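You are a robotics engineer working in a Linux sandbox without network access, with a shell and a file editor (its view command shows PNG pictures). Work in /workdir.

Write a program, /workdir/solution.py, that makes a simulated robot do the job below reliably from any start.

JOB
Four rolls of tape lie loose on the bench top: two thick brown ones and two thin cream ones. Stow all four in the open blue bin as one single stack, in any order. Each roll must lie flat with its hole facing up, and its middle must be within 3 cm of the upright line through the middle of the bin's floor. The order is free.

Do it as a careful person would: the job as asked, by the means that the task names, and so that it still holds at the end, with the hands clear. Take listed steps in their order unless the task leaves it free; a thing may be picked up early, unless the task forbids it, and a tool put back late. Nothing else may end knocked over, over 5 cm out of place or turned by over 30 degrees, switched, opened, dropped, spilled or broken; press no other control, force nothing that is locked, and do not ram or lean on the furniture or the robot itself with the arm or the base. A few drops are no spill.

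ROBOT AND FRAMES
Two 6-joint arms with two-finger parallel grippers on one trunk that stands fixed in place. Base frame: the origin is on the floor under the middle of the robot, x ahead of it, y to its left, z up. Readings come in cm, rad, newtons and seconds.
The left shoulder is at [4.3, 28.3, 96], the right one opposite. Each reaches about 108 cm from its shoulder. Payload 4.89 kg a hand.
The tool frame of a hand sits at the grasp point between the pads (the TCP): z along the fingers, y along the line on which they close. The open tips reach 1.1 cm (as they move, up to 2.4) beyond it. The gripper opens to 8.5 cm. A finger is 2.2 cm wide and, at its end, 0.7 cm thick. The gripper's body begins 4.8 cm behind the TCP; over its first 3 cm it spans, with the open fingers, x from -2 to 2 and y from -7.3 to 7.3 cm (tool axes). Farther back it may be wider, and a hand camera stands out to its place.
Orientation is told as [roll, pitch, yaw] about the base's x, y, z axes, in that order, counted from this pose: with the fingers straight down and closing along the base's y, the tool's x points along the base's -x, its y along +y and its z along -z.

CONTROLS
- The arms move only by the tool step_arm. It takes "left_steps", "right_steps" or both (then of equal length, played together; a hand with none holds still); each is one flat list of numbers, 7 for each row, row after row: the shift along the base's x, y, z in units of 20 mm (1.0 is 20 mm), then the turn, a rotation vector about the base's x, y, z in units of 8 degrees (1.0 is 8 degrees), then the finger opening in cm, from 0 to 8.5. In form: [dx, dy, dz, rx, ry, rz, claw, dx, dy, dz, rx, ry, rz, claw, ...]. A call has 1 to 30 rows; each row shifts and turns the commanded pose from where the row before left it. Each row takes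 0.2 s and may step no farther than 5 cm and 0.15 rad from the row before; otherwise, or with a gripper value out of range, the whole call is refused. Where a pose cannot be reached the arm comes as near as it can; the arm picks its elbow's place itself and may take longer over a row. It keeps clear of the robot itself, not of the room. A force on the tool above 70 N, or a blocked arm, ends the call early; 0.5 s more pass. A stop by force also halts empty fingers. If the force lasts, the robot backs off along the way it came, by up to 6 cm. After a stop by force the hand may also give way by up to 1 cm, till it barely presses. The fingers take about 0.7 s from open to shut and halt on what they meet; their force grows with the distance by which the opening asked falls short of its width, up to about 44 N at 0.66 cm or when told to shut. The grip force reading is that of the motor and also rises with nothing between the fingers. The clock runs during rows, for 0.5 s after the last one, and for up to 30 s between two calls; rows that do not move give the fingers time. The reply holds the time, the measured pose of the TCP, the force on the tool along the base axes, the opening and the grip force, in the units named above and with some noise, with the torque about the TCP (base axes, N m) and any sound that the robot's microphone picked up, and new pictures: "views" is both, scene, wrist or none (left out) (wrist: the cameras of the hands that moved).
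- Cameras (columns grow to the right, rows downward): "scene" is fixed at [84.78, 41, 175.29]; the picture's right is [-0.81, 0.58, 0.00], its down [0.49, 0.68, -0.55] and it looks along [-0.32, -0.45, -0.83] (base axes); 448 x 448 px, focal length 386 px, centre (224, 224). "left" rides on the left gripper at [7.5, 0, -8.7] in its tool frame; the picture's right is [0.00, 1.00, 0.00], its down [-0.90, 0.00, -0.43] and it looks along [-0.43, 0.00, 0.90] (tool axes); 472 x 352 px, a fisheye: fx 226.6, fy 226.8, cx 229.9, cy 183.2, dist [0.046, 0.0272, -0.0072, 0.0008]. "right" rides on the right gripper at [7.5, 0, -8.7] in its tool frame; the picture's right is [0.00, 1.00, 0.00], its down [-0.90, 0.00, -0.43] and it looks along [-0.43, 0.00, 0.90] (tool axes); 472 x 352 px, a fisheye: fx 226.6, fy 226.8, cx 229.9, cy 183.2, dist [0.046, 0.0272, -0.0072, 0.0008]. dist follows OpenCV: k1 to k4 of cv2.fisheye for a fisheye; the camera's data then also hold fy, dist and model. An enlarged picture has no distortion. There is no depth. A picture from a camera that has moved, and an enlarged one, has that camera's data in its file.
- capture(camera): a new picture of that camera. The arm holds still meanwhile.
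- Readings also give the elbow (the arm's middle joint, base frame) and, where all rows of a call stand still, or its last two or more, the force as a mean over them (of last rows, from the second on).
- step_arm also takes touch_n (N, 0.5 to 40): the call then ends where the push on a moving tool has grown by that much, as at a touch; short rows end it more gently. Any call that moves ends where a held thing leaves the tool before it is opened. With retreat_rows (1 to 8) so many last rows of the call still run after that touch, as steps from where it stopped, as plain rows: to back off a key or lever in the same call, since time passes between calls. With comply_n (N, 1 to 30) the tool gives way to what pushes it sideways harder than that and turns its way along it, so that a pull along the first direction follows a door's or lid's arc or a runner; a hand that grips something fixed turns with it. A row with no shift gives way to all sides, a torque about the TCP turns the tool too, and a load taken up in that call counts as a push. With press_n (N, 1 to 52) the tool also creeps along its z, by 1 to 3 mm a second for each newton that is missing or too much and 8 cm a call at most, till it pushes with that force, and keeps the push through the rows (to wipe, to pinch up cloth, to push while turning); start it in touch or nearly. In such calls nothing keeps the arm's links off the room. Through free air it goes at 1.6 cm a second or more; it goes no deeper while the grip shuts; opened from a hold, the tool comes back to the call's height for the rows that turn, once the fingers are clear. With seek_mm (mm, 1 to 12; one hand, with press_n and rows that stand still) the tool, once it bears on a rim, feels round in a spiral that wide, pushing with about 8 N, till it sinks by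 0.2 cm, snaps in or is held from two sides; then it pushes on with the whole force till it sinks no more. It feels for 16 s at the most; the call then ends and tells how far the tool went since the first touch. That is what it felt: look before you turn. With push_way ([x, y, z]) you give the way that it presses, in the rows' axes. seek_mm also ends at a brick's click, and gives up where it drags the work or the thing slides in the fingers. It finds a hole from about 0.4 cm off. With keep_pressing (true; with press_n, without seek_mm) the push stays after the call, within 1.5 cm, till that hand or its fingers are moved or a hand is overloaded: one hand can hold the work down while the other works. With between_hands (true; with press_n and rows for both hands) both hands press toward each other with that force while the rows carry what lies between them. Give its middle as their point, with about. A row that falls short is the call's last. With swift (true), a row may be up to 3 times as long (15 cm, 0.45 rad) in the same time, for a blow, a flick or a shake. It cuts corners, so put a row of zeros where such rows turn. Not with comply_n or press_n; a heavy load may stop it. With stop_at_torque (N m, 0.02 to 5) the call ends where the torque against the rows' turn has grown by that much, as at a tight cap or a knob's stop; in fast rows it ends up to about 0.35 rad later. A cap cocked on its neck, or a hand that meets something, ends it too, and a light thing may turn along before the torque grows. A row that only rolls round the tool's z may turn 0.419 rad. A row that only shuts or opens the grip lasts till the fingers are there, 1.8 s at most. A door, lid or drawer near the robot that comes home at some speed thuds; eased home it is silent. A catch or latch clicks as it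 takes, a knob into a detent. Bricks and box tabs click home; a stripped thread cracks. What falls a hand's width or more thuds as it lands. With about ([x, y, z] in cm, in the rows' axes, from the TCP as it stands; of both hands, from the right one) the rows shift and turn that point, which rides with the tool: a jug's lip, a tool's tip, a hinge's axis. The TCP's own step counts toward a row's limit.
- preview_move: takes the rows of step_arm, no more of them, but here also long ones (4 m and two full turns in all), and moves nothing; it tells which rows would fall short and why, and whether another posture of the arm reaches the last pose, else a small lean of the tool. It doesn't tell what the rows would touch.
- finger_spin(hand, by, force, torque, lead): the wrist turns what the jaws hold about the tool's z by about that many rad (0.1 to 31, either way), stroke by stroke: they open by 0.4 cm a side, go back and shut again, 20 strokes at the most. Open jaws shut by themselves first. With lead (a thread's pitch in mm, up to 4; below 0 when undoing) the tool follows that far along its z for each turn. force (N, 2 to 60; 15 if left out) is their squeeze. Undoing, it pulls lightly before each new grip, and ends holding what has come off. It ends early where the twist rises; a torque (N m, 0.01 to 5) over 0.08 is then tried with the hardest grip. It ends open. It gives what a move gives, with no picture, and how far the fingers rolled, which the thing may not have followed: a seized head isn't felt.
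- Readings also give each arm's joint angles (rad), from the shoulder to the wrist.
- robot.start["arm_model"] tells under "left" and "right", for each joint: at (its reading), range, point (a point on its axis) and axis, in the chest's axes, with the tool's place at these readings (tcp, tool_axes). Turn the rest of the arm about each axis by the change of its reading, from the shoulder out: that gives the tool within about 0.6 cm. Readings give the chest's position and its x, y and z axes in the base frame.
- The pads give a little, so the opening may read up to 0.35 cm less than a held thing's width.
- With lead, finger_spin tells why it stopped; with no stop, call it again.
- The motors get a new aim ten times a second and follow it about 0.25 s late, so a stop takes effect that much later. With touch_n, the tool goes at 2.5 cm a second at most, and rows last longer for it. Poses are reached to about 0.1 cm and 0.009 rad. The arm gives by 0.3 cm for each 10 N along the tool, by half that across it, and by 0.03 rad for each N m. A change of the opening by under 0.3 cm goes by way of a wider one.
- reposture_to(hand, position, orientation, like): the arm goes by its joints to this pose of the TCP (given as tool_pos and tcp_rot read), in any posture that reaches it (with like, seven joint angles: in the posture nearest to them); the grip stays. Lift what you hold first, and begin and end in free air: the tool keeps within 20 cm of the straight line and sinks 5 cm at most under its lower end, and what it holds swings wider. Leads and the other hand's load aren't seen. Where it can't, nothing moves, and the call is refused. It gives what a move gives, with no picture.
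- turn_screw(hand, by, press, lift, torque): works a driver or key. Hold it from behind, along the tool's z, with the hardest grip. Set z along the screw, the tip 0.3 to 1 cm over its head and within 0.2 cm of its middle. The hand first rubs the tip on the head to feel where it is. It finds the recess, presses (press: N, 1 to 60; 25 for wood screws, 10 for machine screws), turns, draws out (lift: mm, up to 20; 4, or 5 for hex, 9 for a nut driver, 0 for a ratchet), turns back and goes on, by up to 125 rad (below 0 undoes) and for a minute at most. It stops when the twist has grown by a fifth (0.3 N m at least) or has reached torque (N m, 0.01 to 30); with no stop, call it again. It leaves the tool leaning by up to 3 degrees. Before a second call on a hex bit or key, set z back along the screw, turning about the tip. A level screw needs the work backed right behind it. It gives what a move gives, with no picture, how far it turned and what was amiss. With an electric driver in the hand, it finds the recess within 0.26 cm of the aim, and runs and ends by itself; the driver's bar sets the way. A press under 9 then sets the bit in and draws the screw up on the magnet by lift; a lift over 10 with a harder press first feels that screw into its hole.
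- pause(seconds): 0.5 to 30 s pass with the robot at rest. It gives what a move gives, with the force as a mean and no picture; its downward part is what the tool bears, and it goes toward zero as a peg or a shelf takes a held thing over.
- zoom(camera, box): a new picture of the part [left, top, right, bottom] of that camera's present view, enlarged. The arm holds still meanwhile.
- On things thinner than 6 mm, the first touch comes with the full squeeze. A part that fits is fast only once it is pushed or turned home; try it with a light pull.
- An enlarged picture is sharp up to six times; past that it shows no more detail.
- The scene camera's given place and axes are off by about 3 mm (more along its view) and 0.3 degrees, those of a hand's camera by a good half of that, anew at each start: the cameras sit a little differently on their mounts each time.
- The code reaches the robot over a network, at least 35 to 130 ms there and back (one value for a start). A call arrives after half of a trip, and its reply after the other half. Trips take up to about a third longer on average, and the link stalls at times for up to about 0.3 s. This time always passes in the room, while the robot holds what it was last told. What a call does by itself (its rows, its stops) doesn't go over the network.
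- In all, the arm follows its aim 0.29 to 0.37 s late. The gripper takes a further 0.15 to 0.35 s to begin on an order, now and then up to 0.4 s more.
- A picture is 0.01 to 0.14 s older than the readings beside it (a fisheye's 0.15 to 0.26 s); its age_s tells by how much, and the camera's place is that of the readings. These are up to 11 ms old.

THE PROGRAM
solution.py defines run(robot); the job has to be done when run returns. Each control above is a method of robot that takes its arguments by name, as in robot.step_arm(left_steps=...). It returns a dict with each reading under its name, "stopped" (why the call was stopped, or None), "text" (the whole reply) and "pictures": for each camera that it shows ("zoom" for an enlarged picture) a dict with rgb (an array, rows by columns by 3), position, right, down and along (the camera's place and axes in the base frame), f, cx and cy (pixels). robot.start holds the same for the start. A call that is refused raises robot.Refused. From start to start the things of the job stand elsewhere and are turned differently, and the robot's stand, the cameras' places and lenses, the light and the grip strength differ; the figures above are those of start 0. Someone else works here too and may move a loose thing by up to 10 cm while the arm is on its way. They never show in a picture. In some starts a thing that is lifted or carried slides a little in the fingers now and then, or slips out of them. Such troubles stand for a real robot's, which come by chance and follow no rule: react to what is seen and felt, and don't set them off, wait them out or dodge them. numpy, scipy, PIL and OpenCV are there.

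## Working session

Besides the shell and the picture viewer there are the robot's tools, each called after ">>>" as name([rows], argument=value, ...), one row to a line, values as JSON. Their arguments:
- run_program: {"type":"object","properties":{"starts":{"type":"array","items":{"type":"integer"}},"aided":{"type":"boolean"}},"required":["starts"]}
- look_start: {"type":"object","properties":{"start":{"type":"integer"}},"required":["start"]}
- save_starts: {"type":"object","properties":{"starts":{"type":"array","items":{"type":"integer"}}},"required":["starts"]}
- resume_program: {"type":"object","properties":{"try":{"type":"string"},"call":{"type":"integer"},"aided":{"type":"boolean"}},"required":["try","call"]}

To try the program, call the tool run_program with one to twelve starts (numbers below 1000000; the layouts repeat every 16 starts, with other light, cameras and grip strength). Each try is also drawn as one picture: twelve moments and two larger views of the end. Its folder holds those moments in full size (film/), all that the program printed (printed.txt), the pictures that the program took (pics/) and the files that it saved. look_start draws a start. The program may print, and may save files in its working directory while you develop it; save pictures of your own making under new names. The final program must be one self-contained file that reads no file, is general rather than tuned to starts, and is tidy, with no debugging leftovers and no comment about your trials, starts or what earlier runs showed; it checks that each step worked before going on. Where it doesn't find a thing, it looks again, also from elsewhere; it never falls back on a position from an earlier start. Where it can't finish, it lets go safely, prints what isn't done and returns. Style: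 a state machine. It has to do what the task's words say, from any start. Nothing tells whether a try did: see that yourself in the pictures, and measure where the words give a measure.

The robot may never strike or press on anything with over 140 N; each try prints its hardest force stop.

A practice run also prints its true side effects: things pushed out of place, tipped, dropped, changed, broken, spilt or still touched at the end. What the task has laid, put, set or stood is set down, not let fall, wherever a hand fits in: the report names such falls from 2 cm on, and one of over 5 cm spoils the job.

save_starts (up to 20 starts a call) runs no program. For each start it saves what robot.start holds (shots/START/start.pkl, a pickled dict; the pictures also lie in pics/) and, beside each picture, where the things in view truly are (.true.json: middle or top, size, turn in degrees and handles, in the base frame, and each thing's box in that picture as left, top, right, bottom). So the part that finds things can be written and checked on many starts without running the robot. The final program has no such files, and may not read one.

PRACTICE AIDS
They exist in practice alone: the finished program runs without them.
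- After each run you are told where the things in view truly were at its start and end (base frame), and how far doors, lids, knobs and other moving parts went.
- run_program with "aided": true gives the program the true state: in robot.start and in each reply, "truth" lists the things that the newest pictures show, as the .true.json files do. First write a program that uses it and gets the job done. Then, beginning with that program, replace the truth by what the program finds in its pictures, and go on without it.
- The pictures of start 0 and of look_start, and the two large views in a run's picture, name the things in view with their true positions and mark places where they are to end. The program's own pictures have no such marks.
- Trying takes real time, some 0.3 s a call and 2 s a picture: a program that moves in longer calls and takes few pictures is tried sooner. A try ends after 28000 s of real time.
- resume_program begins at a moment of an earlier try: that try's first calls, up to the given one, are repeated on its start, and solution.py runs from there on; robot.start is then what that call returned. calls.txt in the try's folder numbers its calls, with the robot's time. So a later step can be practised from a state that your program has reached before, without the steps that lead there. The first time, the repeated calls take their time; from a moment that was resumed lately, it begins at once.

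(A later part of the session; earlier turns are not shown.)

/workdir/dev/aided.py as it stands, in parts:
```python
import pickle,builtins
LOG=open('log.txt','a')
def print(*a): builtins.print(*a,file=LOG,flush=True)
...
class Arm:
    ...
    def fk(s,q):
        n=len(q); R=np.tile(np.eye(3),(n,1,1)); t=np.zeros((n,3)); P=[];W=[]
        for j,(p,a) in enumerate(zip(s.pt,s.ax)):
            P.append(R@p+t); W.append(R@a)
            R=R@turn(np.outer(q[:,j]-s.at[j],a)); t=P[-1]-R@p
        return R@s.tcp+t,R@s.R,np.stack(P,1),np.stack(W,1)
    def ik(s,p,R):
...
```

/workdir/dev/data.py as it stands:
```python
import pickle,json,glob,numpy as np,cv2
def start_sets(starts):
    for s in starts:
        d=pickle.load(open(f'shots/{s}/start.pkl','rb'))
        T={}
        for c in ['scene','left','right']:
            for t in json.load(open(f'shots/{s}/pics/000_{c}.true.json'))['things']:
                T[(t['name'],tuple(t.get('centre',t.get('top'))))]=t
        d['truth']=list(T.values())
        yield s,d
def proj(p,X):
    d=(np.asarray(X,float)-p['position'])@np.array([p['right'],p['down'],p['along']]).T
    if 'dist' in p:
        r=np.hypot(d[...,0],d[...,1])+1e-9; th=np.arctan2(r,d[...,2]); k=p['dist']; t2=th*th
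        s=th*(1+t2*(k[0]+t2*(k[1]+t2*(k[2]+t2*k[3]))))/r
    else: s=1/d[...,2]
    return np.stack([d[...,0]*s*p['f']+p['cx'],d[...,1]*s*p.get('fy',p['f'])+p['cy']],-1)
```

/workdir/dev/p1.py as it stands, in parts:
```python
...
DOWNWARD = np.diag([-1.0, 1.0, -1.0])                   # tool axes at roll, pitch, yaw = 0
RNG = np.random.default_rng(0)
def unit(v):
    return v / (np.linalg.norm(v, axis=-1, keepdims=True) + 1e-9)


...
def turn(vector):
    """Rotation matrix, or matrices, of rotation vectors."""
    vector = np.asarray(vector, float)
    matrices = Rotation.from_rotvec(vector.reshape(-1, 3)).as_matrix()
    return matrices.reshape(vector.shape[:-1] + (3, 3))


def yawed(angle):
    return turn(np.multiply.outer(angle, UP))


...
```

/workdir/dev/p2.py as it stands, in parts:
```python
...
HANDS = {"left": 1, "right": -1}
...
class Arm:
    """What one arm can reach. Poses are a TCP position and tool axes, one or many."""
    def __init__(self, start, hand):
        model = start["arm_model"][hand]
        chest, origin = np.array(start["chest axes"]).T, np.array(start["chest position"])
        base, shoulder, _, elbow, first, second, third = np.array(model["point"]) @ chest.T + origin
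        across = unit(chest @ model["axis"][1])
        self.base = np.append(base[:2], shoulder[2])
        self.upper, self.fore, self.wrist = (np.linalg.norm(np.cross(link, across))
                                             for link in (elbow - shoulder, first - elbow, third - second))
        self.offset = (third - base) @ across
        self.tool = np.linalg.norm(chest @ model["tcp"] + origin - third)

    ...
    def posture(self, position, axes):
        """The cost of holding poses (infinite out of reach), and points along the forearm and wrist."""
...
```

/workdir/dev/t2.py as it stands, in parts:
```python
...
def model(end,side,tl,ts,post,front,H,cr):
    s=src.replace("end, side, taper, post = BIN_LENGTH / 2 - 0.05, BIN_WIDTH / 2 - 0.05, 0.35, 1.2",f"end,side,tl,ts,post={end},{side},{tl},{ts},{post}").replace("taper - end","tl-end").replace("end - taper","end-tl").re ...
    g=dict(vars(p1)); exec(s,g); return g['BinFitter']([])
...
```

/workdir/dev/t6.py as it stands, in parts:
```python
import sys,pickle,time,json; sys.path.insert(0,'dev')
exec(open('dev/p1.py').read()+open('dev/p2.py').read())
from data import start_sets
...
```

```bash
cd /workdir; timeout 550 python3 -u dev/t5.py
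```

```text
0.031265162973835164 [[0.4, 42.7, 138.1], [38.9, 37.9, 132.1], [37.2, 24.6, 132.1], [51.2, 22.8, 132.1]] [4.26, 41.55, 138.56]
0.0086915269007566 [[-3.8, -42.3, 137.3], [35.4, -41.0, 137.6], [34.9, -27.6, 137.6], [49.0, -27.1, 137.6]] [1.27, -41.54, 138.29]
0 l c1.3 d3.2 s10/10>10/10 t0 u0.0 g1.3 | r c0.2 d3.2 s0/0>0/0 t0 u0.0 g2.2 | l c0.0 d1.65 s0/0>0/0 t0 u0.0 g2.3 | r c0.2 d1.65 s0/0>0/0 t0 u0.0 g1.4 | 3.9s
1 l c1.6 d3.2 s10/10>10/10 t0 u-0.0 g1.2 | l c0.1 d3.2 s0/0>0/0 t0 u-0.0 g2.2 | l c0.0 d1.65 s0/0>0/0 t0 u-0.0 g1.4 | r c0.3 d1.65 s0/0>0/0 t0 u-0.0 g1.4 | 2.7s
2 r c1.4 d3.2 s10/10>10/10 t0 u0.0 g1.2 | l c0.0 d3.2 s0/0>0/0 t0 u0.0 g1.5 | l c0.1 d1.65 s0/0>0/0 t0 u0.0 g5.0 | r c1.6 d1.65 s0/10>0/0 t0 u0.0 g1.8 | 2.7s
3 l c1.7 d3.2 s10/10>7/10 t0 u0.0 g1.2 | l c0.3 d3.2 s0/0>0/0 t0 u0.0 g1.4 | r c0.2 d1.65 s0/0>0/0 t0 u0.0 g2.5 | l c0.2 d1.65 s0/0>0/0 t0 u0.0 g1.6 | 3.0s
4 r c1.5 d3.2 s10/10>10/10 t0 u0.0 g1.3 | r c0.0 d3.2 s0/0>0/0 t0 u0.0 g1.5 | r c0.1 d1.65 s0/0>0/0 t0 u0.0 g1.8 | l c0.2 d1.65 s0/0>0/0 t0 u0.0 g1.9 | 3.2s
5 l c2.1 d3.2 s10/10>10/10 t0 u0.0 g0.9 | r c0.2 d3.2 s0/0>0/0 t0 u0.0 g1.4 | r c0.1 d1.65 s0/0>0/0 t0 u0.0 g1.7 | l c0.6 d1.65 s0/0>0/0 t0 u0.0 g1.8 | 4.5s
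6 r c1.4 d3.2 s10/10>10/10 t0 u0.0 g1.2 | l c0.2 d3.2 s0/0>0/0 t0 u0.0 g1.4 | r c0.0 d1.65 s0/0>0/0 t0 u0.0 g4.4 | l c0.1 d1.65 s0/0>0/0 t0 u0.0 g1.8 | 2.9s
7 l c1.8 d3.2 s10/10>10/10 t0 u0.0 g1.2 | r c0.2 d3.2 s0/0>0/0 t0 u0.0 g1.4 | r c0.1 d1.65 s0/0>0/0 t0 u0.0 g1.7 | r c0.1 d1.65 s0/0>0/0 t0 u0.0 g1.7 | 4.1s
8 r c1.6 d3.2 s10/10>10/10 t0 u0.0 g1.2 | l c0.1 d3.2 s0/0>0/0 t0 u0.0 g1.5 | l c0.1 d1.65 s0/0>0/0 t0 u0.0 g2.4 | r c0.2 d1.65 s0/0>0/0 t0 u0.0 g1.5 | 2.8s
9 l c1.6 d3.2 s10/10>10/10 t0 u0.0 g1.3 | r c0.2 d3.2 s0/0>0/0 t0 u0.0 g1.5 | l c0.1 d1.65 s0/0>0/0 t0 u-0.0 g1.8 | r c0.2 d1.65 s0/0>0/0 t0 u0.0 g2.2 | 2.6s
10 r c1.3 d3.2 s10/10>10/10 t0 u0.0 g1.2 | l c0.0 d3.2 s0/0>0/0 t0 u0.0 g1.6 | l c0.0 d1.65 s0/0>0/0 t0 u0.0 g2.7 | r c1.0 d1.65 s0/5>0/0 t0 u0.0 g3.2 | 3.2s
11 l c1.4 d3.2 s10/10>10/10 t0 u0.0 g1.2 | r c0.3 d3.2 s0/0>0/0 t0 u0.0 g1.5 | l c0.1 d1.65 s0/0>0/0 t0 u-0.0 g1.8 | r c0.3 d1.65 s0/0>0/0 t0 u0.0 g2.2 | 2.5s
12 r c1.5 d3.2 s10/10>10/10 t0 u0.0 g1.2 | r c0.2 d3.2 s0/0>0/0 t0 u0.0 g1.4 | r c0.1 d1.65 s0/0>0/0 t0 u0.0 g1.6 | l c0.1 d1.65 s0/0>0/0 t0 u0.0 g1.6 | 3.1s
13 l c1.7 d3.2 s10/10>10/10 t0 u0.0 g1.3 | r c0.2 d3.2 s0/0>0/0 t0 u0.0 g1.5 | r c0.2 d1.65 s0/0>0/0 t0 u0.0 g2.2 | l c0.2 d1.65 s0/0>0/0 t0 u0.0 g1.9 | 3.8s
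14 r c1.8 d3.2 s10/10>10/10 t0 u0.0 g1.3 | l c0.2 d3.2 s0/0>0/0 t0 u0.0 g1.4 | l c0.1 d1.65 s0/0>0/0 t0 u0.0 g1.7 | r c0.2 d1.65 s0/0>0/0 t0 u0.0 g1.4 | 3.4s
15 r c1.6 d3.2 s10/10>10/10 t0 u0.0 g1.2 | r c0.1 d3.2 s0/0>0/0 t0 u0.0 g1.8 | r c0.1 d1.65 s0/0>0/0 t0 u0.0 g2.0 | l c0.3 d1.65 s0/0>0/0 t0 u0.0 g2.0 | 3.8s
```

```bash
cd /workdir; cat > dev/t7.py <<'E'
import sys,pickle,time,json; sys.path.insert(0,'dev')
ns={}; exec(open('dev/aided.py').read().replace("open('log.txt','a')","open('/tmp/l.txt','a')"),ns)
exec(open('dev/p1.py').read()+open('dev/p2.py').read())
from data import start_sets
for s,d in start_sets([0,2]):
    if s==0: print(json.dumps(d['arm_model']['left'])); 
    for h in HANDS:
        A=Arm(d,h); K=ns['Arm'](d,h); n=3000
        p=np.c_[RNG.uniform(50,115,n),RNG.uniform(-50,50,n),RNG.uniform(92,125,n)]
        R=turn(np.c_[RNG.normal(size=(n,2))*0.25,np.zeros(n)])@yawed(RNG.uniform(-np.pi,np.pi,n))@DOWNWARD
        c,l=A.posture(p,R); q,ok=K.ik(p,R); f=np.isfinite(c)
        print(h,A.base.round(1),round(A.upper,1),round(A.fore,1),round(A.wrist,1),round(A.offset,1),round(A.tool,1),'mine',f.sum(),'ik',ok.sum(),'mine not ik',(f&~ok).sum(),'ik not mine',(ok&~f).sum())
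        t,_,P,W=K.fk(q); m=f&ok; print(' elbow err',np.abs(P[m,2]-l[m,0]).max(0).round(1),'w1',np.abs(P[m,3]-l[m,7]).max(0).round(1), 'q range',q[m].min(0).round(2),q[m].max(0).round(2))
        print(' bad q',q[f&~ok][:4].round(2).tolist())
for s,d in start_sets(range(16)):
    print(s,[(t['size'][2],t['centre'][:2]) for t in d['truth'] if 'tape' in t['name'] and t['centre'][0]>88])
E
python3 dev/t7.py
```

```text
{"at": [0.12549, -0.04154, 0.0, 1.51896, 1.47742, 1.57062, 0.12549], "range": [[-2.96706, 2.96706], [-1.65806, 1.95477], [0.0, 0.0], [0.03491, 2.86234], [-1.15192, 4.76475], [-2.96706, 2.96706], [-3.05433, 3.05433]], "point": [[6.0, 42.0, 0.0], [4.27, 28.31, 0.0], [4.27, 28.31, 0.0], [4.16, 41.53, 42.46], [42.88, 36.64, 46.12], [41.29, 24.04, 46.12], [51.21, 22.79, 36.12]], "axis": [[0.0, 0.0, -1.0], [0.1252, 0.9921, 0.0], [0.0, 0.0, 0.0], [0.1252, 0.9921, 0.0], [-0.1252, -0.9921, 0.0], [0.9921, -0.1252, 0.0], [0.0, 0.0001, 1.0]], "slides": [false, false, false, false, false, false, false], "tcp": [51.21, 22.79, 21.91], "tool_axes": [[-1.0, 0.0, 0.0], [0.0, 1.0, -0.0001], [0.0, -0.0001, -1.0]]}
left [ 6. 42. 96.] 42.5 39.2 14.1 -13.4 14.2 mine 1139 ik 921 mine not ik 293 ik not mine 75
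 elbow err [13.9  8.3  8.8] w1 [ 9.2  9.4 10.8] q range [-0.64 -0.37  0.26  0.55  0.66 -2.64] [0.94 1.19 2.42 2.95 2.49 2.69]
 bad q [[-0.13, 1.95, 0.25, -1.15, 1.66, 0.34], [0.5, 1.04, 0.25, 1.36, 1.88, 2.01], [0.54, 0.96, 0.25, 1.12, 1.58, -0.47], [0.42, 1.95, 0.25, -1.15, 1.77, -0.59]]
right [  6. -42.  96.] 42.5 39.2 14.1 13.4 14.2 mine 1155 ik 902 mine not ik 305 ik not mine 52
 elbow err [11.8  6.8  9.7] w1 [10.5  9.1 10.8] q range [-0.64 -0.21  0.26  0.58  0.77 -2.61] [1.01 1.17 2.29 2.85 2.25 2.61]
 bad q [[0.76, 0.88, 2.15, -1.15, 1.63, -1.58], [-0.16, 0.97, 0.25, 0.91, 1.54, -2.58], [-0.06, 0.29, 2.4, -1.15, 1.64, -0.51], [0.98, 1.3, 0.25, 0.78, 2.1, -0.33]]
left [ 6. 42. 96.] 42.5 39.2 14.1 -13.4 14.2 mine 1165 ik 956 mine not ik 262 ik not mine 53
 elbow err [13.3  6.8 10.9] w1 [ 9.8  8.8 10.8] q range [-0.62 -0.39  0.25  0.53  0.77 -2.72] [1.   1.18 2.35 3.13 2.24 2.62]
 bad q [[0.3, 1.06, 0.25, 1.0, 1.35, -0.07], [-0.01, 1.13, 0.25, 0.68, 1.3, 1.47], [0.05, 1.95, 0.25, -1.15, 1.63, -2.53], [0.49, 1.33, 0.25, 1.03, 1.61, -2.37]]
right [  6. -42.  96.] 42.5 39.2 14.1 13.4 14.2 mine 1163 ik 947 mine not ik 281 ik not mine 65
 elbow err [12.5  6.2  9.8] w1 [10.8  8.7 10.8] q range [-0.69 -0.3   0.25  0.34  0.68 -2.65] [0.95 1.14 2.33 2.86 2.38 2.64]
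 bad q [[0.77, 1.36, 0.25, 0.93, 1.6, 2.48], [-0.28, 1.25, 0.25, 0.71, 1.35, -1.98], [0.52, 1.95, 0.25, -1.15, 1.56, -1.33], [0.7, 0.94, 2.06, -1.15, 1.64, 2.48]]
0 []
1 [(1.9, [98.0, -36.0]), (1.9, [90.9, 30.0])]
2 [(1.9, [102.9, -27.8])]
3 []
4 [(1.9, [97.2, -26.7])]
5 [(1.9, [90.0, -25.8]), (1.9, [99.1, 23.8])]
6 [(1.9, [92.1, 32.0])]
7 []
8 [(1.9, [92.1, -38.6])]
9 []
10 [(1.9, [101.4, -24.5])]
11 [(1.9, [89.3, 24.5])]
12 [(1.9, [92.5, 32.9])]
13 [(1.9, [98.8, -37.4]), (1.9, [94.2, 16.1])]
14 [(1.9, [91.3, 19.2])]
15 [(1.9, [90.5, 19.1])]
```

```bash
cd /workdir; python3 - <<'EOF'
s=open('dev/p2.py').read()
s=s.replace('''        base, shoulder, _, elbow, first, second, third = np.array(model["point"]) @ chest.T + origin
        across = unit(chest @ model["axis"][1])
''','''        base, shoulder, _, elbow, first, second, flange = np.array(model["point"]) @ chest.T + origin
        across, roll_axis = unit(chest @ model["axis"][1]), unit(chest @ model["axis"][6])
        third = flange + roll_axis * ((second - flange) @ roll_axis)
''')
open('dev/p2.py','w').write(s)
EOF
python3 dev/t7.py | sed -n 2,13p; timeout 550 python3 -u dev/t5.py
```

```text
left [ 6. 42. 96.] 42.5 39.2 10.0 -13.4 24.2 mine 845 ik 921 mine not ik 0 ik not mine 76
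 elbow err [0.6 0.7 0. ] w1 [0.6 0.7 0. ] q range [-0.64 -0.37  0.26  0.55  0.66 -2.6 ] [0.94 1.19 2.42 2.95 2.49 2.59]
 bad q []
right [  6. -42.  96.] 42.5 39.2 10.0 13.4 24.2 mine 850 ik 902 mine not ik 0 ik not mine 52
 elbow err [0.6 0.7 0. ] w1 [0.6 0.7 0. ] q range [-0.64 -0.21  0.26  0.58  0.77 -2.6 ] [1.01 1.17 2.29 2.85 2.25 2.59]
 bad q []
left [ 6. 42. 96.] 42.5 39.2 10.0 -13.4 24.2 mine 901 ik 956 mine not ik 0 ik not mine 55
 elbow err [0.6 0.7 0. ] w1 [0.6 0.7 0. ] q range [-0.62 -0.39  0.25  0.53  0.77 -2.6 ] [1.   1.18 2.35 3.13 2.24 2.6 ]
 bad q []
right [  6. -42.  96.] 42.5 39.2 10.0 13.4 24.2 mine 877 ik 947 mine not ik 0 ik not mine 70
 elbow err [0.6 0.7 0. ] w1 [0.6 0.7 0. ] q range [-0.69 -0.3   0.25  0.34  0.68 -2.6 ] [0.95 1.14 2.33 2.86 2.38 2.59]
 bad q []
0.031270410126488 [[4.3, 42.2, 138.4], [43.0, 37.4, 142.1], [41.3, 24.1, 142.1], [51.2, 22.8, 142.1]] [4.26, 41.55, 138.56]
0.008697263755917853 [[1.5, -42.2, 138.2], [39.5, -40.8, 147.6], [39.1, -27.4, 147.6], [49.0, -27.1, 147.6]] [1.27, -41.54, 138.29]
0 l c1.5 d3.2 s10/10>5/10 t0 u0.0 g1.3 | r c0.2 d3.2 s0/0>0/0 t0 u0.0 g2.2 | l c0.0 d1.65 s0/0>0/0 t0 u0.0 g2.3 | r c0.2 d1.65 s0/0>0/0 t0 u0.0 g1.4 | 3.7s
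1 l c1.6 d3.2 s10/10>10/10 t0 u-0.0 g1.2 | r c0.3 d3.2 s0/0>0/0 t0 u-0.0 g2.2 | l c0.5 d1.65 s0/5>0/0 t0 u-0.0 g4.0 | r c1.5 d1.65 s10/15>10/10 t0 u-0.0 g1.5 | 3.9s
2 r c1.3 d3.2 s10/10>10/10 t0 u0.0 g1.2 | l c0.0 d3.2 s0/0>0/0 t0 u0.0 g1.5 | l c0.1 d1.65 s0/0>0/0 t0 u0.0 g5.0 | r c2.6 d1.65 s20/25>20/20 t0 u0.0 g1.8 | 2.4s
3 l c3.2 d3.2 s10/10>12/10 t0 u1.5 g1.0 | l c1.6 d3.2 s0/0>5/0 t0 u0.9 g2.1 | l c0.7 d1.65 s0/0>0/0 t0 u0.3 g1.6 | r c2.2 d1.65 s20/20>20/20 t0 u0.3 g1.7 | 7.5s
4 r c1.5 d3.2 s10/10>10/10 t0 u0.0 g1.3 | l c0.2 d3.2 s0/0>0/0 t0 u0.0 g1.5 | l c0.2 d1.65 s0/0>0/0 t0 u0.0 g1.8 | r c1.3 d1.65 s10/15>10/10 t0 u0.0 g1.9 | 4.4s
5 l c2.8 d3.2 s10/10>20/10 t0 u0.0 g0.9 | r c0.6 d3.2 s0/0>5/0 t0 u-0.0 g1.4 | r c0.9 d1.65 s0/5>5/0 t0 u0.0 g3.1 | l c1.9 d1.65 s20/20>20/20 t0 u0.0 g2.9 | 4.7s
6 r c2.1 d3.2 s10/10>10/10 t0 u-0.0 g0.9 | l c0.6 d3.2 s0/0>5/0 t0 u-0.0 g1.5 | r c0.7 d1.65 s0/0>5/0 t0 u-0.0 g1.7 | l c1.2 d1.65 s10/10>10/10 t0 u-0.0 g2.7 | 3.1s
7 r c1.8 d3.2 s10/10>10/10 t0 u0.0 g1.2 | l c1.1 d3.2 s0/0>10/0 t0 u0.0 g2.6 | r c0.1 d1.65 s0/0>0/0 t0 u0.0 g1.7 | r c0.1 d1.65 s0/0>0/0 t0 u0.0 g1.7 | 2.9s
8 r c1.6 d3.2 s10/10>10/10 t0 u0.0 g1.2 | l c1.3 d3.2 s0/0>10/0 t0 u0.0 g1.4 | r c0.4 d1.65 s0/5>0/0 t0 u0.0 g1.5 | r c1.5 d1.65 s10/15>10/10 t0 u0.0 g1.6 | 4.5s
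9 l c1.6 d3.2 s10/10>10/10 t0 u0.0 g1.3 | r c0.3 d3.2 s0/0>0/0 t0 u0.0 g2.1 | r c0.2 d1.65 s0/0>0/0 t0 u0.0 g2.2 | l c0.3 d1.65 s0/0>0/0 t0 u0.0 g5.0 | 3.1s
10 l c1.5 d3.2 s10/10>10/10 t0 u0.0 g1.2 | r c0.0 d3.2 s0/0>0/0 t0 u0.0 g1.9 | l c0.0 d1.65 s0/0>0/0 t0 u0.0 g2.7 | r c2.3 d1.65 s20/25>20/20 t0 u0.0 g3.3 | 4.8s
11 l c2.3 d3.2 s10/10>10/10 t0 u0.0 g0.8 | r c0.3 d3.2 s0/0>0/0 t0 u0.0 g1.5 | r c0.3 d1.65 s0/0>0/0 t0 u-0.0 g1.8 | l c0.5 d1.65 s0/5>0/0 t0 u0.0 g3.3 | 4.4s
12 l c2.3 d3.2 s10/10>14/10 t0 u0.0 g1.2 | r c0.4 d3.2 s0/0>0/0 t0 u0.0 g1.4 | r c0.2 d1.65 s0/0>0/0 t0 u0.0 g3.2 | l c0.6 d1.65 s0/5>0/0 t0 u0.0 g1.6 | 4.8s
13 l c1.7 d3.2 s10/10>10/10 t0 u0.0 g1.3 | r c0.2 d3.2 s0/0>0/0 t0 u0.0 g1.5 | l c1.4 d1.65 s10/15>10/10 t0 u0.0 g1.7 | r c1.6 d1.65 s10/15>10/10 t0 u0.0 g1.4 | 4.4s
14 r c1.8 d3.2 s10/10>10/10 t0 u0.0 g1.3 | l c0.3 d3.2 s0/0>0/0 t0 u0.0 g3.9 | r c0.2 d1.65 s0/0>0/0 t0 u0.0 g1.4 | l c0.9 d1.65 s0/5>0/0 t0 u0.0 g1.4 | 3.6s
15 r c1.6 d3.2 s10/10>10/10 t0 u0.0 g1.2 | r c0.1 d3.2 s0/0>0/0 t0 u0.0 g1.8 | r c0.1 d1.65 s0/0>0/0 t0 u0.0 g2.0 | l c1.8 d1.65 s10/10>14/10 t0 u0.0 g2.1 | 3.7s
```

```bash
cd /workdir; python3 - <<'EOF'
import sys; sys.path.insert(0,'dev')
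from data import start_sets
import collections, numpy as np
D=collections.defaultdict(list)
for s,d in start_sets(range(16)):
    for t in d['truth']:
        if 'tape' in t['name']: continue
        c=t.get('centre',t.get('top')); D[t['name']].append((*c,*(t.get('size')+[0,0,0])[:3]))
for k,v in D.items():
    v=np.array(v,float); print(k,len(v),v.min(0).round(0),v.max(0).round(0))
EOF
cat dev/dropset.py | tail -45; cat dev/vis.py; cat dev/mont.py; ls runs | tail -5
```

```text
        s.last=s.keep('survey',s.r.step_arm(left_steps=[0]*6+[8.5],right_steps=[0]*6+[8.5],views='both'))
        rolls=sorted(s.truth(),key=lambda t:-t['size'][2]); print('bin',s.bin,[(t['centre']) for t in rolls])
        z=BENCH_Z+0.4
        rng=np.random.default_rng(int(s.r.start['pictures']['scene']['rgb'].sum())); kdrop=rng.choice([0,0,1,1,2,2,3])
        for k,t in enumerate(rolls):
            hgt=t['size'][2]; top=np.array(t['centre'])+UP*hgt/2; top[2]=BENCH_Z+hgt
            dest=np.array([*s.bin[:2],z+hgt])
            pl=s.plan(top,hgt,dest)
            if len(pl)==1: print('NO PLAN'); continue
            c,h,tilt,side,g,G,p,R,gap=pl; print('PLAN',t['centre'],h,'tilt',tilt,'side',side,'cost',round(c,2),'gap',round(gap,2))
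            hi=p.copy(); hi[2]=109
            s.move(h,hi,R,4.0,tag='above')
            t2=s.near(np.array(t['centre']),hgt); d=np.array(t2['centre'])-t['centre']
            if np.linalg.norm(d)>0.3:
                print('MOVED',d); top=top+d; c,h,tilt,side,g,G,p,R,gap=s.plan(top,hgt,dest); hi=p.copy(); hi[2]=109; s.move(h,hi,R,4.0,tag='above')
            s.keep('pre',s.move(h,p+UP*4.5,R,4.0,tag='pre',views='wrist'))
            t3=s.near(np.array(t2['centre']),hgt); d=np.array(t3['centre'])-t2['centre']
            if np.linalg.norm(d)>0.3: print('MOVED LATE',d); p=p+d; hi=hi+d; s.move(h,p+UP*4.5,R,4.0,tag='pre')
            s.move(h,p,R,4.0,step=0.5,tag='down',touch_n=5)
            s.move(h,*s.pose(h),0.0,tag='shut',still=2)
            def inhand(tag):
                P,Q=s.pose(h); t=s.near(P,hgt)
                if t: print('      in hand',tag,np.round(Q.T@(np.array(t['centre'])-P),2),'tilt',t['tilt'],t['centre'],t['foot_top_z'])
            hi=p.copy(); hi[2]+=14.5
            s.keep('lift',s.move(h,hi,R,0.0,step=2.5,tag='lift',still=2,views='wrist')); inhand('lift')
            s.truth(); dest=np.array([*s.bin[:2],z+hgt]); c2,p2,R2,gap=s.options(h,dest,g,G); p2,R2=p2[c2.argmin()],R2[c2.argmin()]
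            hi2=p2.copy(); hi2[2]=hi[2]
            if k==kdrop:
                d=hi-hi2; d[2]=0; d=d/np.linalg.norm(d)*rng.uniform(0,9)+np.r_[rng.normal(0,1.5,2),0]
                s.move(h,hi2+d,R2,0.0,step=3,tag='carry')
                s.move(h,hi2+d*0.5,R2,3.0,step=1,tag='DROP',still=3)
                print('DROPPED',k,np.round(d,1))
                s.inspect(h); return
            s.keep('over',s.move(h,hi2,R2,0.0,step=3,tag='carry',still=2,views='wrist')); inhand('over')
            b0=s.bin.copy(); s.truth()
            if abs(s.bin-b0).max()>0.2: print('BIN MOVED',s.bin-b0)
            s.move(h,p2+UP*1.2,R2,0.0,step=0.5,tag='lower',touch_n=5); inhand('low')
            s.move(h,p2-UP*0.8,R2,0.0,step=0.12,tag='touch',touch_n=3)
            s.move(h,*s.pose(h),3.2,tag='open',still=2)
            hi2[2]=max(hi2[2],z+hgt+9)
            s.keep('placed',s.move(h,hi2,R2,3.2,step=2.5,tag='up',views='wrist')); t=s.near(dest,hgt); print('      placed',t and (np.round(np.array(t['centre'])-dest+UP*hgt/2,2),t['tilt']))
            z+=hgt
            s.park(h)
        s.keep('end',s.r.step_arm(left_steps=[0]*6+[8.5],right_steps=[0]*6+[8.5],views='both'))
def run(robot): Job(robot).run()
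import sys,pickle,glob,time; sys.path.insert(0,'/workdir/dev')
from p1 import *; from mont import mont
def pose(d,h): return np.array(d[h+'_tool_pos']),Rotation.from_euler('xyz',d[h+'_tcp_rot']).as_matrix()@DOWNWARD
def views_of(d,wood={}):
    V={}
    for c,p in d['pictures'].items():
        V[c]=View(p,wood.get(c),None if c=='scene' else finger_boxes(d[c+'_width']).placed(*pose(d,c))); V[c].rgb=p['rgb']
    return V
def true_bin(d):
    for t in d['truth']:
        if t['name'] in('parts bin','blue bin'): return Bin(*t.get('centre',t.get('top'))[:2],np.radians(t['yaw']-90))
def true_rolls(d): return [(t['size'][2],np.array(t['centre']),t['tilt']) for t in d['truth'] if 'tape' in t['name']]
def draw(v,rolls=(),b=None,S=1):
    im=cv2.resize(v.rgb,None,fx=S,fy=S,interpolation=cv2.INTER_CUBIC)
    m=cv2.resize((v.hand_depth==0).astype(np.uint8),im.shape[1::-1]); cs,_=cv2.findContours(m,cv2.RETR_LIST,cv2.CHAIN_APPROX_NONE); cv2.drawContours(im,cs,-1,(0,255,255),1)
    for r in rolls:
        if r is None: continue
        for rad,z in((R_OUT,.5),(R_IN,.5),(R_OUT,-.5)):
            u=(v.project(r.centre+(rad*circle(48)+z*r.height*UP)@r.axes.T)+.5)*S-.5
            for x in u.astype(int):
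                if abs(x).max()<5000: cv2.circle(im,tuple(x),1,(255,0,0) if z>0 else (0,255,0),-1)
    if b is not None:
        for x in ((v.project(b.middle+BinFitter([]).points@b.axes.T)+.5)*S-.5).astype(int):
            if abs(x).max()<5000: cv2.circle(im,tuple(x),1,(255,255,0),-1)
    return im
import sys,pickle,glob,cv2,numpy as np
def mont(ims,cols,path='/tmp/m.png',sc=1):
    h=max(i.shape[0] for i in ims); w=max(i.shape[1] for i in ims); rows=-(-len(ims)//cols)
    M=np.zeros((rows*h,cols*w,3),np.uint8)
    for k,i in enumerate(ims): M[k//cols*h:k//cols*h+i.shape[0],k%cols*w:k%cols*w+i.shape[1]]=i
    if sc!=1: M=cv2.resize(M,None,fx=sc,fy=sc,interpolation=cv2.INTER_AREA)
    cv2.imwrite(path,M[...,::-1])
if __name__=='__main__':
    ims=[]
    for f in sys.argv[2:]:
        if f.endswith('.png'): L=[(f[-14:-4],cv2.imread(f)[...,::-1].copy())]
        else: L=[(f.split('/')[-1][:-4]+c[0],p['rgb'].copy()) for c,p in pickle.load(open(f,'rb'))['pictures'].items() if c!='scene']
        for n,i in L: cv2.putText(i,n,(60,14),0,0.5,(255,0,0),1); ims.append(i)
    mont(ims,int(sys.argv[1]))
005_start18
005_start20
005_start7
005_start8
005_start9Traceback (most recent call last):
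  File "<stdin>", line 8, in <module>
TypeError: unsupported operand type(s) for +: 'NoneType' and 'list'
```

View /workdir/start0/pics/000_scene.png

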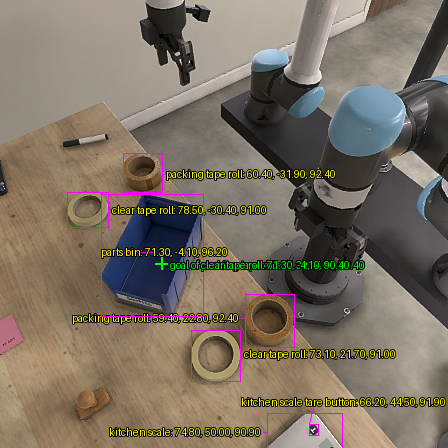

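```bash
cd /workdir; sed -i 's/b\.middle/b.centre/g' dev/vis.py dev/t4.py; python3 - <<'EOF'
import sys; sys.path.insert(0,'dev')
from data import start_sets
import collections, numpy as np
D=collections.defaultdict(list)
for s,d in start_sets(range(16)):
    for t in d['truth']:
        if 'tape' in t['name']: continue
        c=t.get('centre',t.get('top')); D[t['name']].append((*c,*((t.get('size') or [])+[0,0,0])[:3]))
for k,v in D.items():
    v=np.array(v,float); print(k,len(v),v.min(0).round(0),v.max(0).round(0))
EOF
grep -n "def inspect" -A16 dev/dropset.py; cat dev/t1.py
```

```text
blue bin 9 [ 67. -15.  90.  14.  22.   0.] [84.  1. 90. 14. 22.  0.]
kitchen scale tare button 13 [66. 40. 92.  0.  0.  0.] [71. 50. 92.  0.  0.  0.]
parts bin 12 [ 67. -20.  96.  15.  24.  12.] [78.  1. 96. 15. 24. 12.]
kitchen scale 8 [75. 45. 91. 17. 22.  2.] [80. 55. 91. 17. 22.  2.]
marker pen 9 [ 68. -60.  91.  14.   2.   2.] [ 68. -50.  91.  14.   2.   2.]
right dispatch bench drawer 5 [ 75. -33.  78.   0.   0.   0.] [ 75. -23.  78.   0.   0.   0.]
left dispatch bench drawer 2 [75. 38. 78.  0.  0.  0.] [80. 38. 78.  0.  0.  0.]
125:    def inspect(s,h):
126-        p,R=s.pose(h); p[2]=120; s.move(h,p,R,8.5)
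127-        for u in(-8,0,8):
128-            cam=np.array([s.bin[0]+u*np.cos(s.bin[2]),s.bin[1]+u*np.sin(s.bin[2]),127]); R=R0
129-            s.keep('insp',s.move(h,cam-R@[7.5,0,-8.7]-[4,0,0],R,8.5,views='wrist'))
130-        R=turn([0,-0.3,0])@R0
131-        for g in(h,'left' if h=='right' else 'right'): s.move(g,np.array([64,27. if g=='left' else -27.,125]),R,8.5)
132-        s.last=s.keep('end',s.r.step_arm(left_steps=[0]*6+[8.5],right_steps=[0]*6+[8.5],views='both'))
133-        print('END',s.bin,[(t['size'][2],t['centre'],t['tilt']) for t in s.truth()])
134-    def run(s):
135-        for h in('left','right'):
136-            s.park(h)
137-        s.last=s.keep('survey',s.r.step_arm(left_steps=[0]*6+[8.5],right_steps=[0]*6+[8.5],views='both'))
138-        rolls=sorted(s.truth(),key=lambda t:-t['size'][2]); print('bin',s.bin,[(t['centre']) for t in rolls])
139-        z=BENCH_Z+0.4
140-        rng=np.random.default_rng(int(s.r.start['pictures']['scene']['rgb'].sum())); kdrop=rng.choice([0,0,1,1,2,2,3])
141-        for k,t in enumerate(rolls):
from vis import *
ims=[]
for f in sorted(glob.glob('runs/00[45]*/*_survey.pkl')):
    d=pickle.load(open(f,'rb')); t0=time.time(); V=list(views_of(d).values()); t1=time.time()
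    bf=BinFitter(V); b=bf.find(*BENCH_AREA); tb=true_bin(d); e=b.pose-tb.pose; q=bf.quality(b); t2=time.time()
    known=[b]; out=[]
    for h in(THICK,THICK,THICK,THIN,THIN,THIN):
        rf=RollFitter(h,V,known); r,s=rf.find_flat(*BENCH_AREA)
        if r is None: out.append('-'); continue
        ql=rf.quality(r); err=min(np.linalg.norm(r.centre-c) for hh,c,_ in true_rolls(d) if hh==h)
        out.append(f'{err:.2f}/{s:.0f}/{ql:.2f}')
        if ql>0.3: known.append(r)
    print(f[9:17],np.round(e[:2],2),round(np.degrees(wrap(e[2])),1),f'q{q:.2f}',*out,f'T {t1-t0:.1f} {t2-t1:.1f} {time.time()-t2:.1f}')
    ims+=[draw(v,known[1:],b) for v in V]
mont(ims[:6],3)
```

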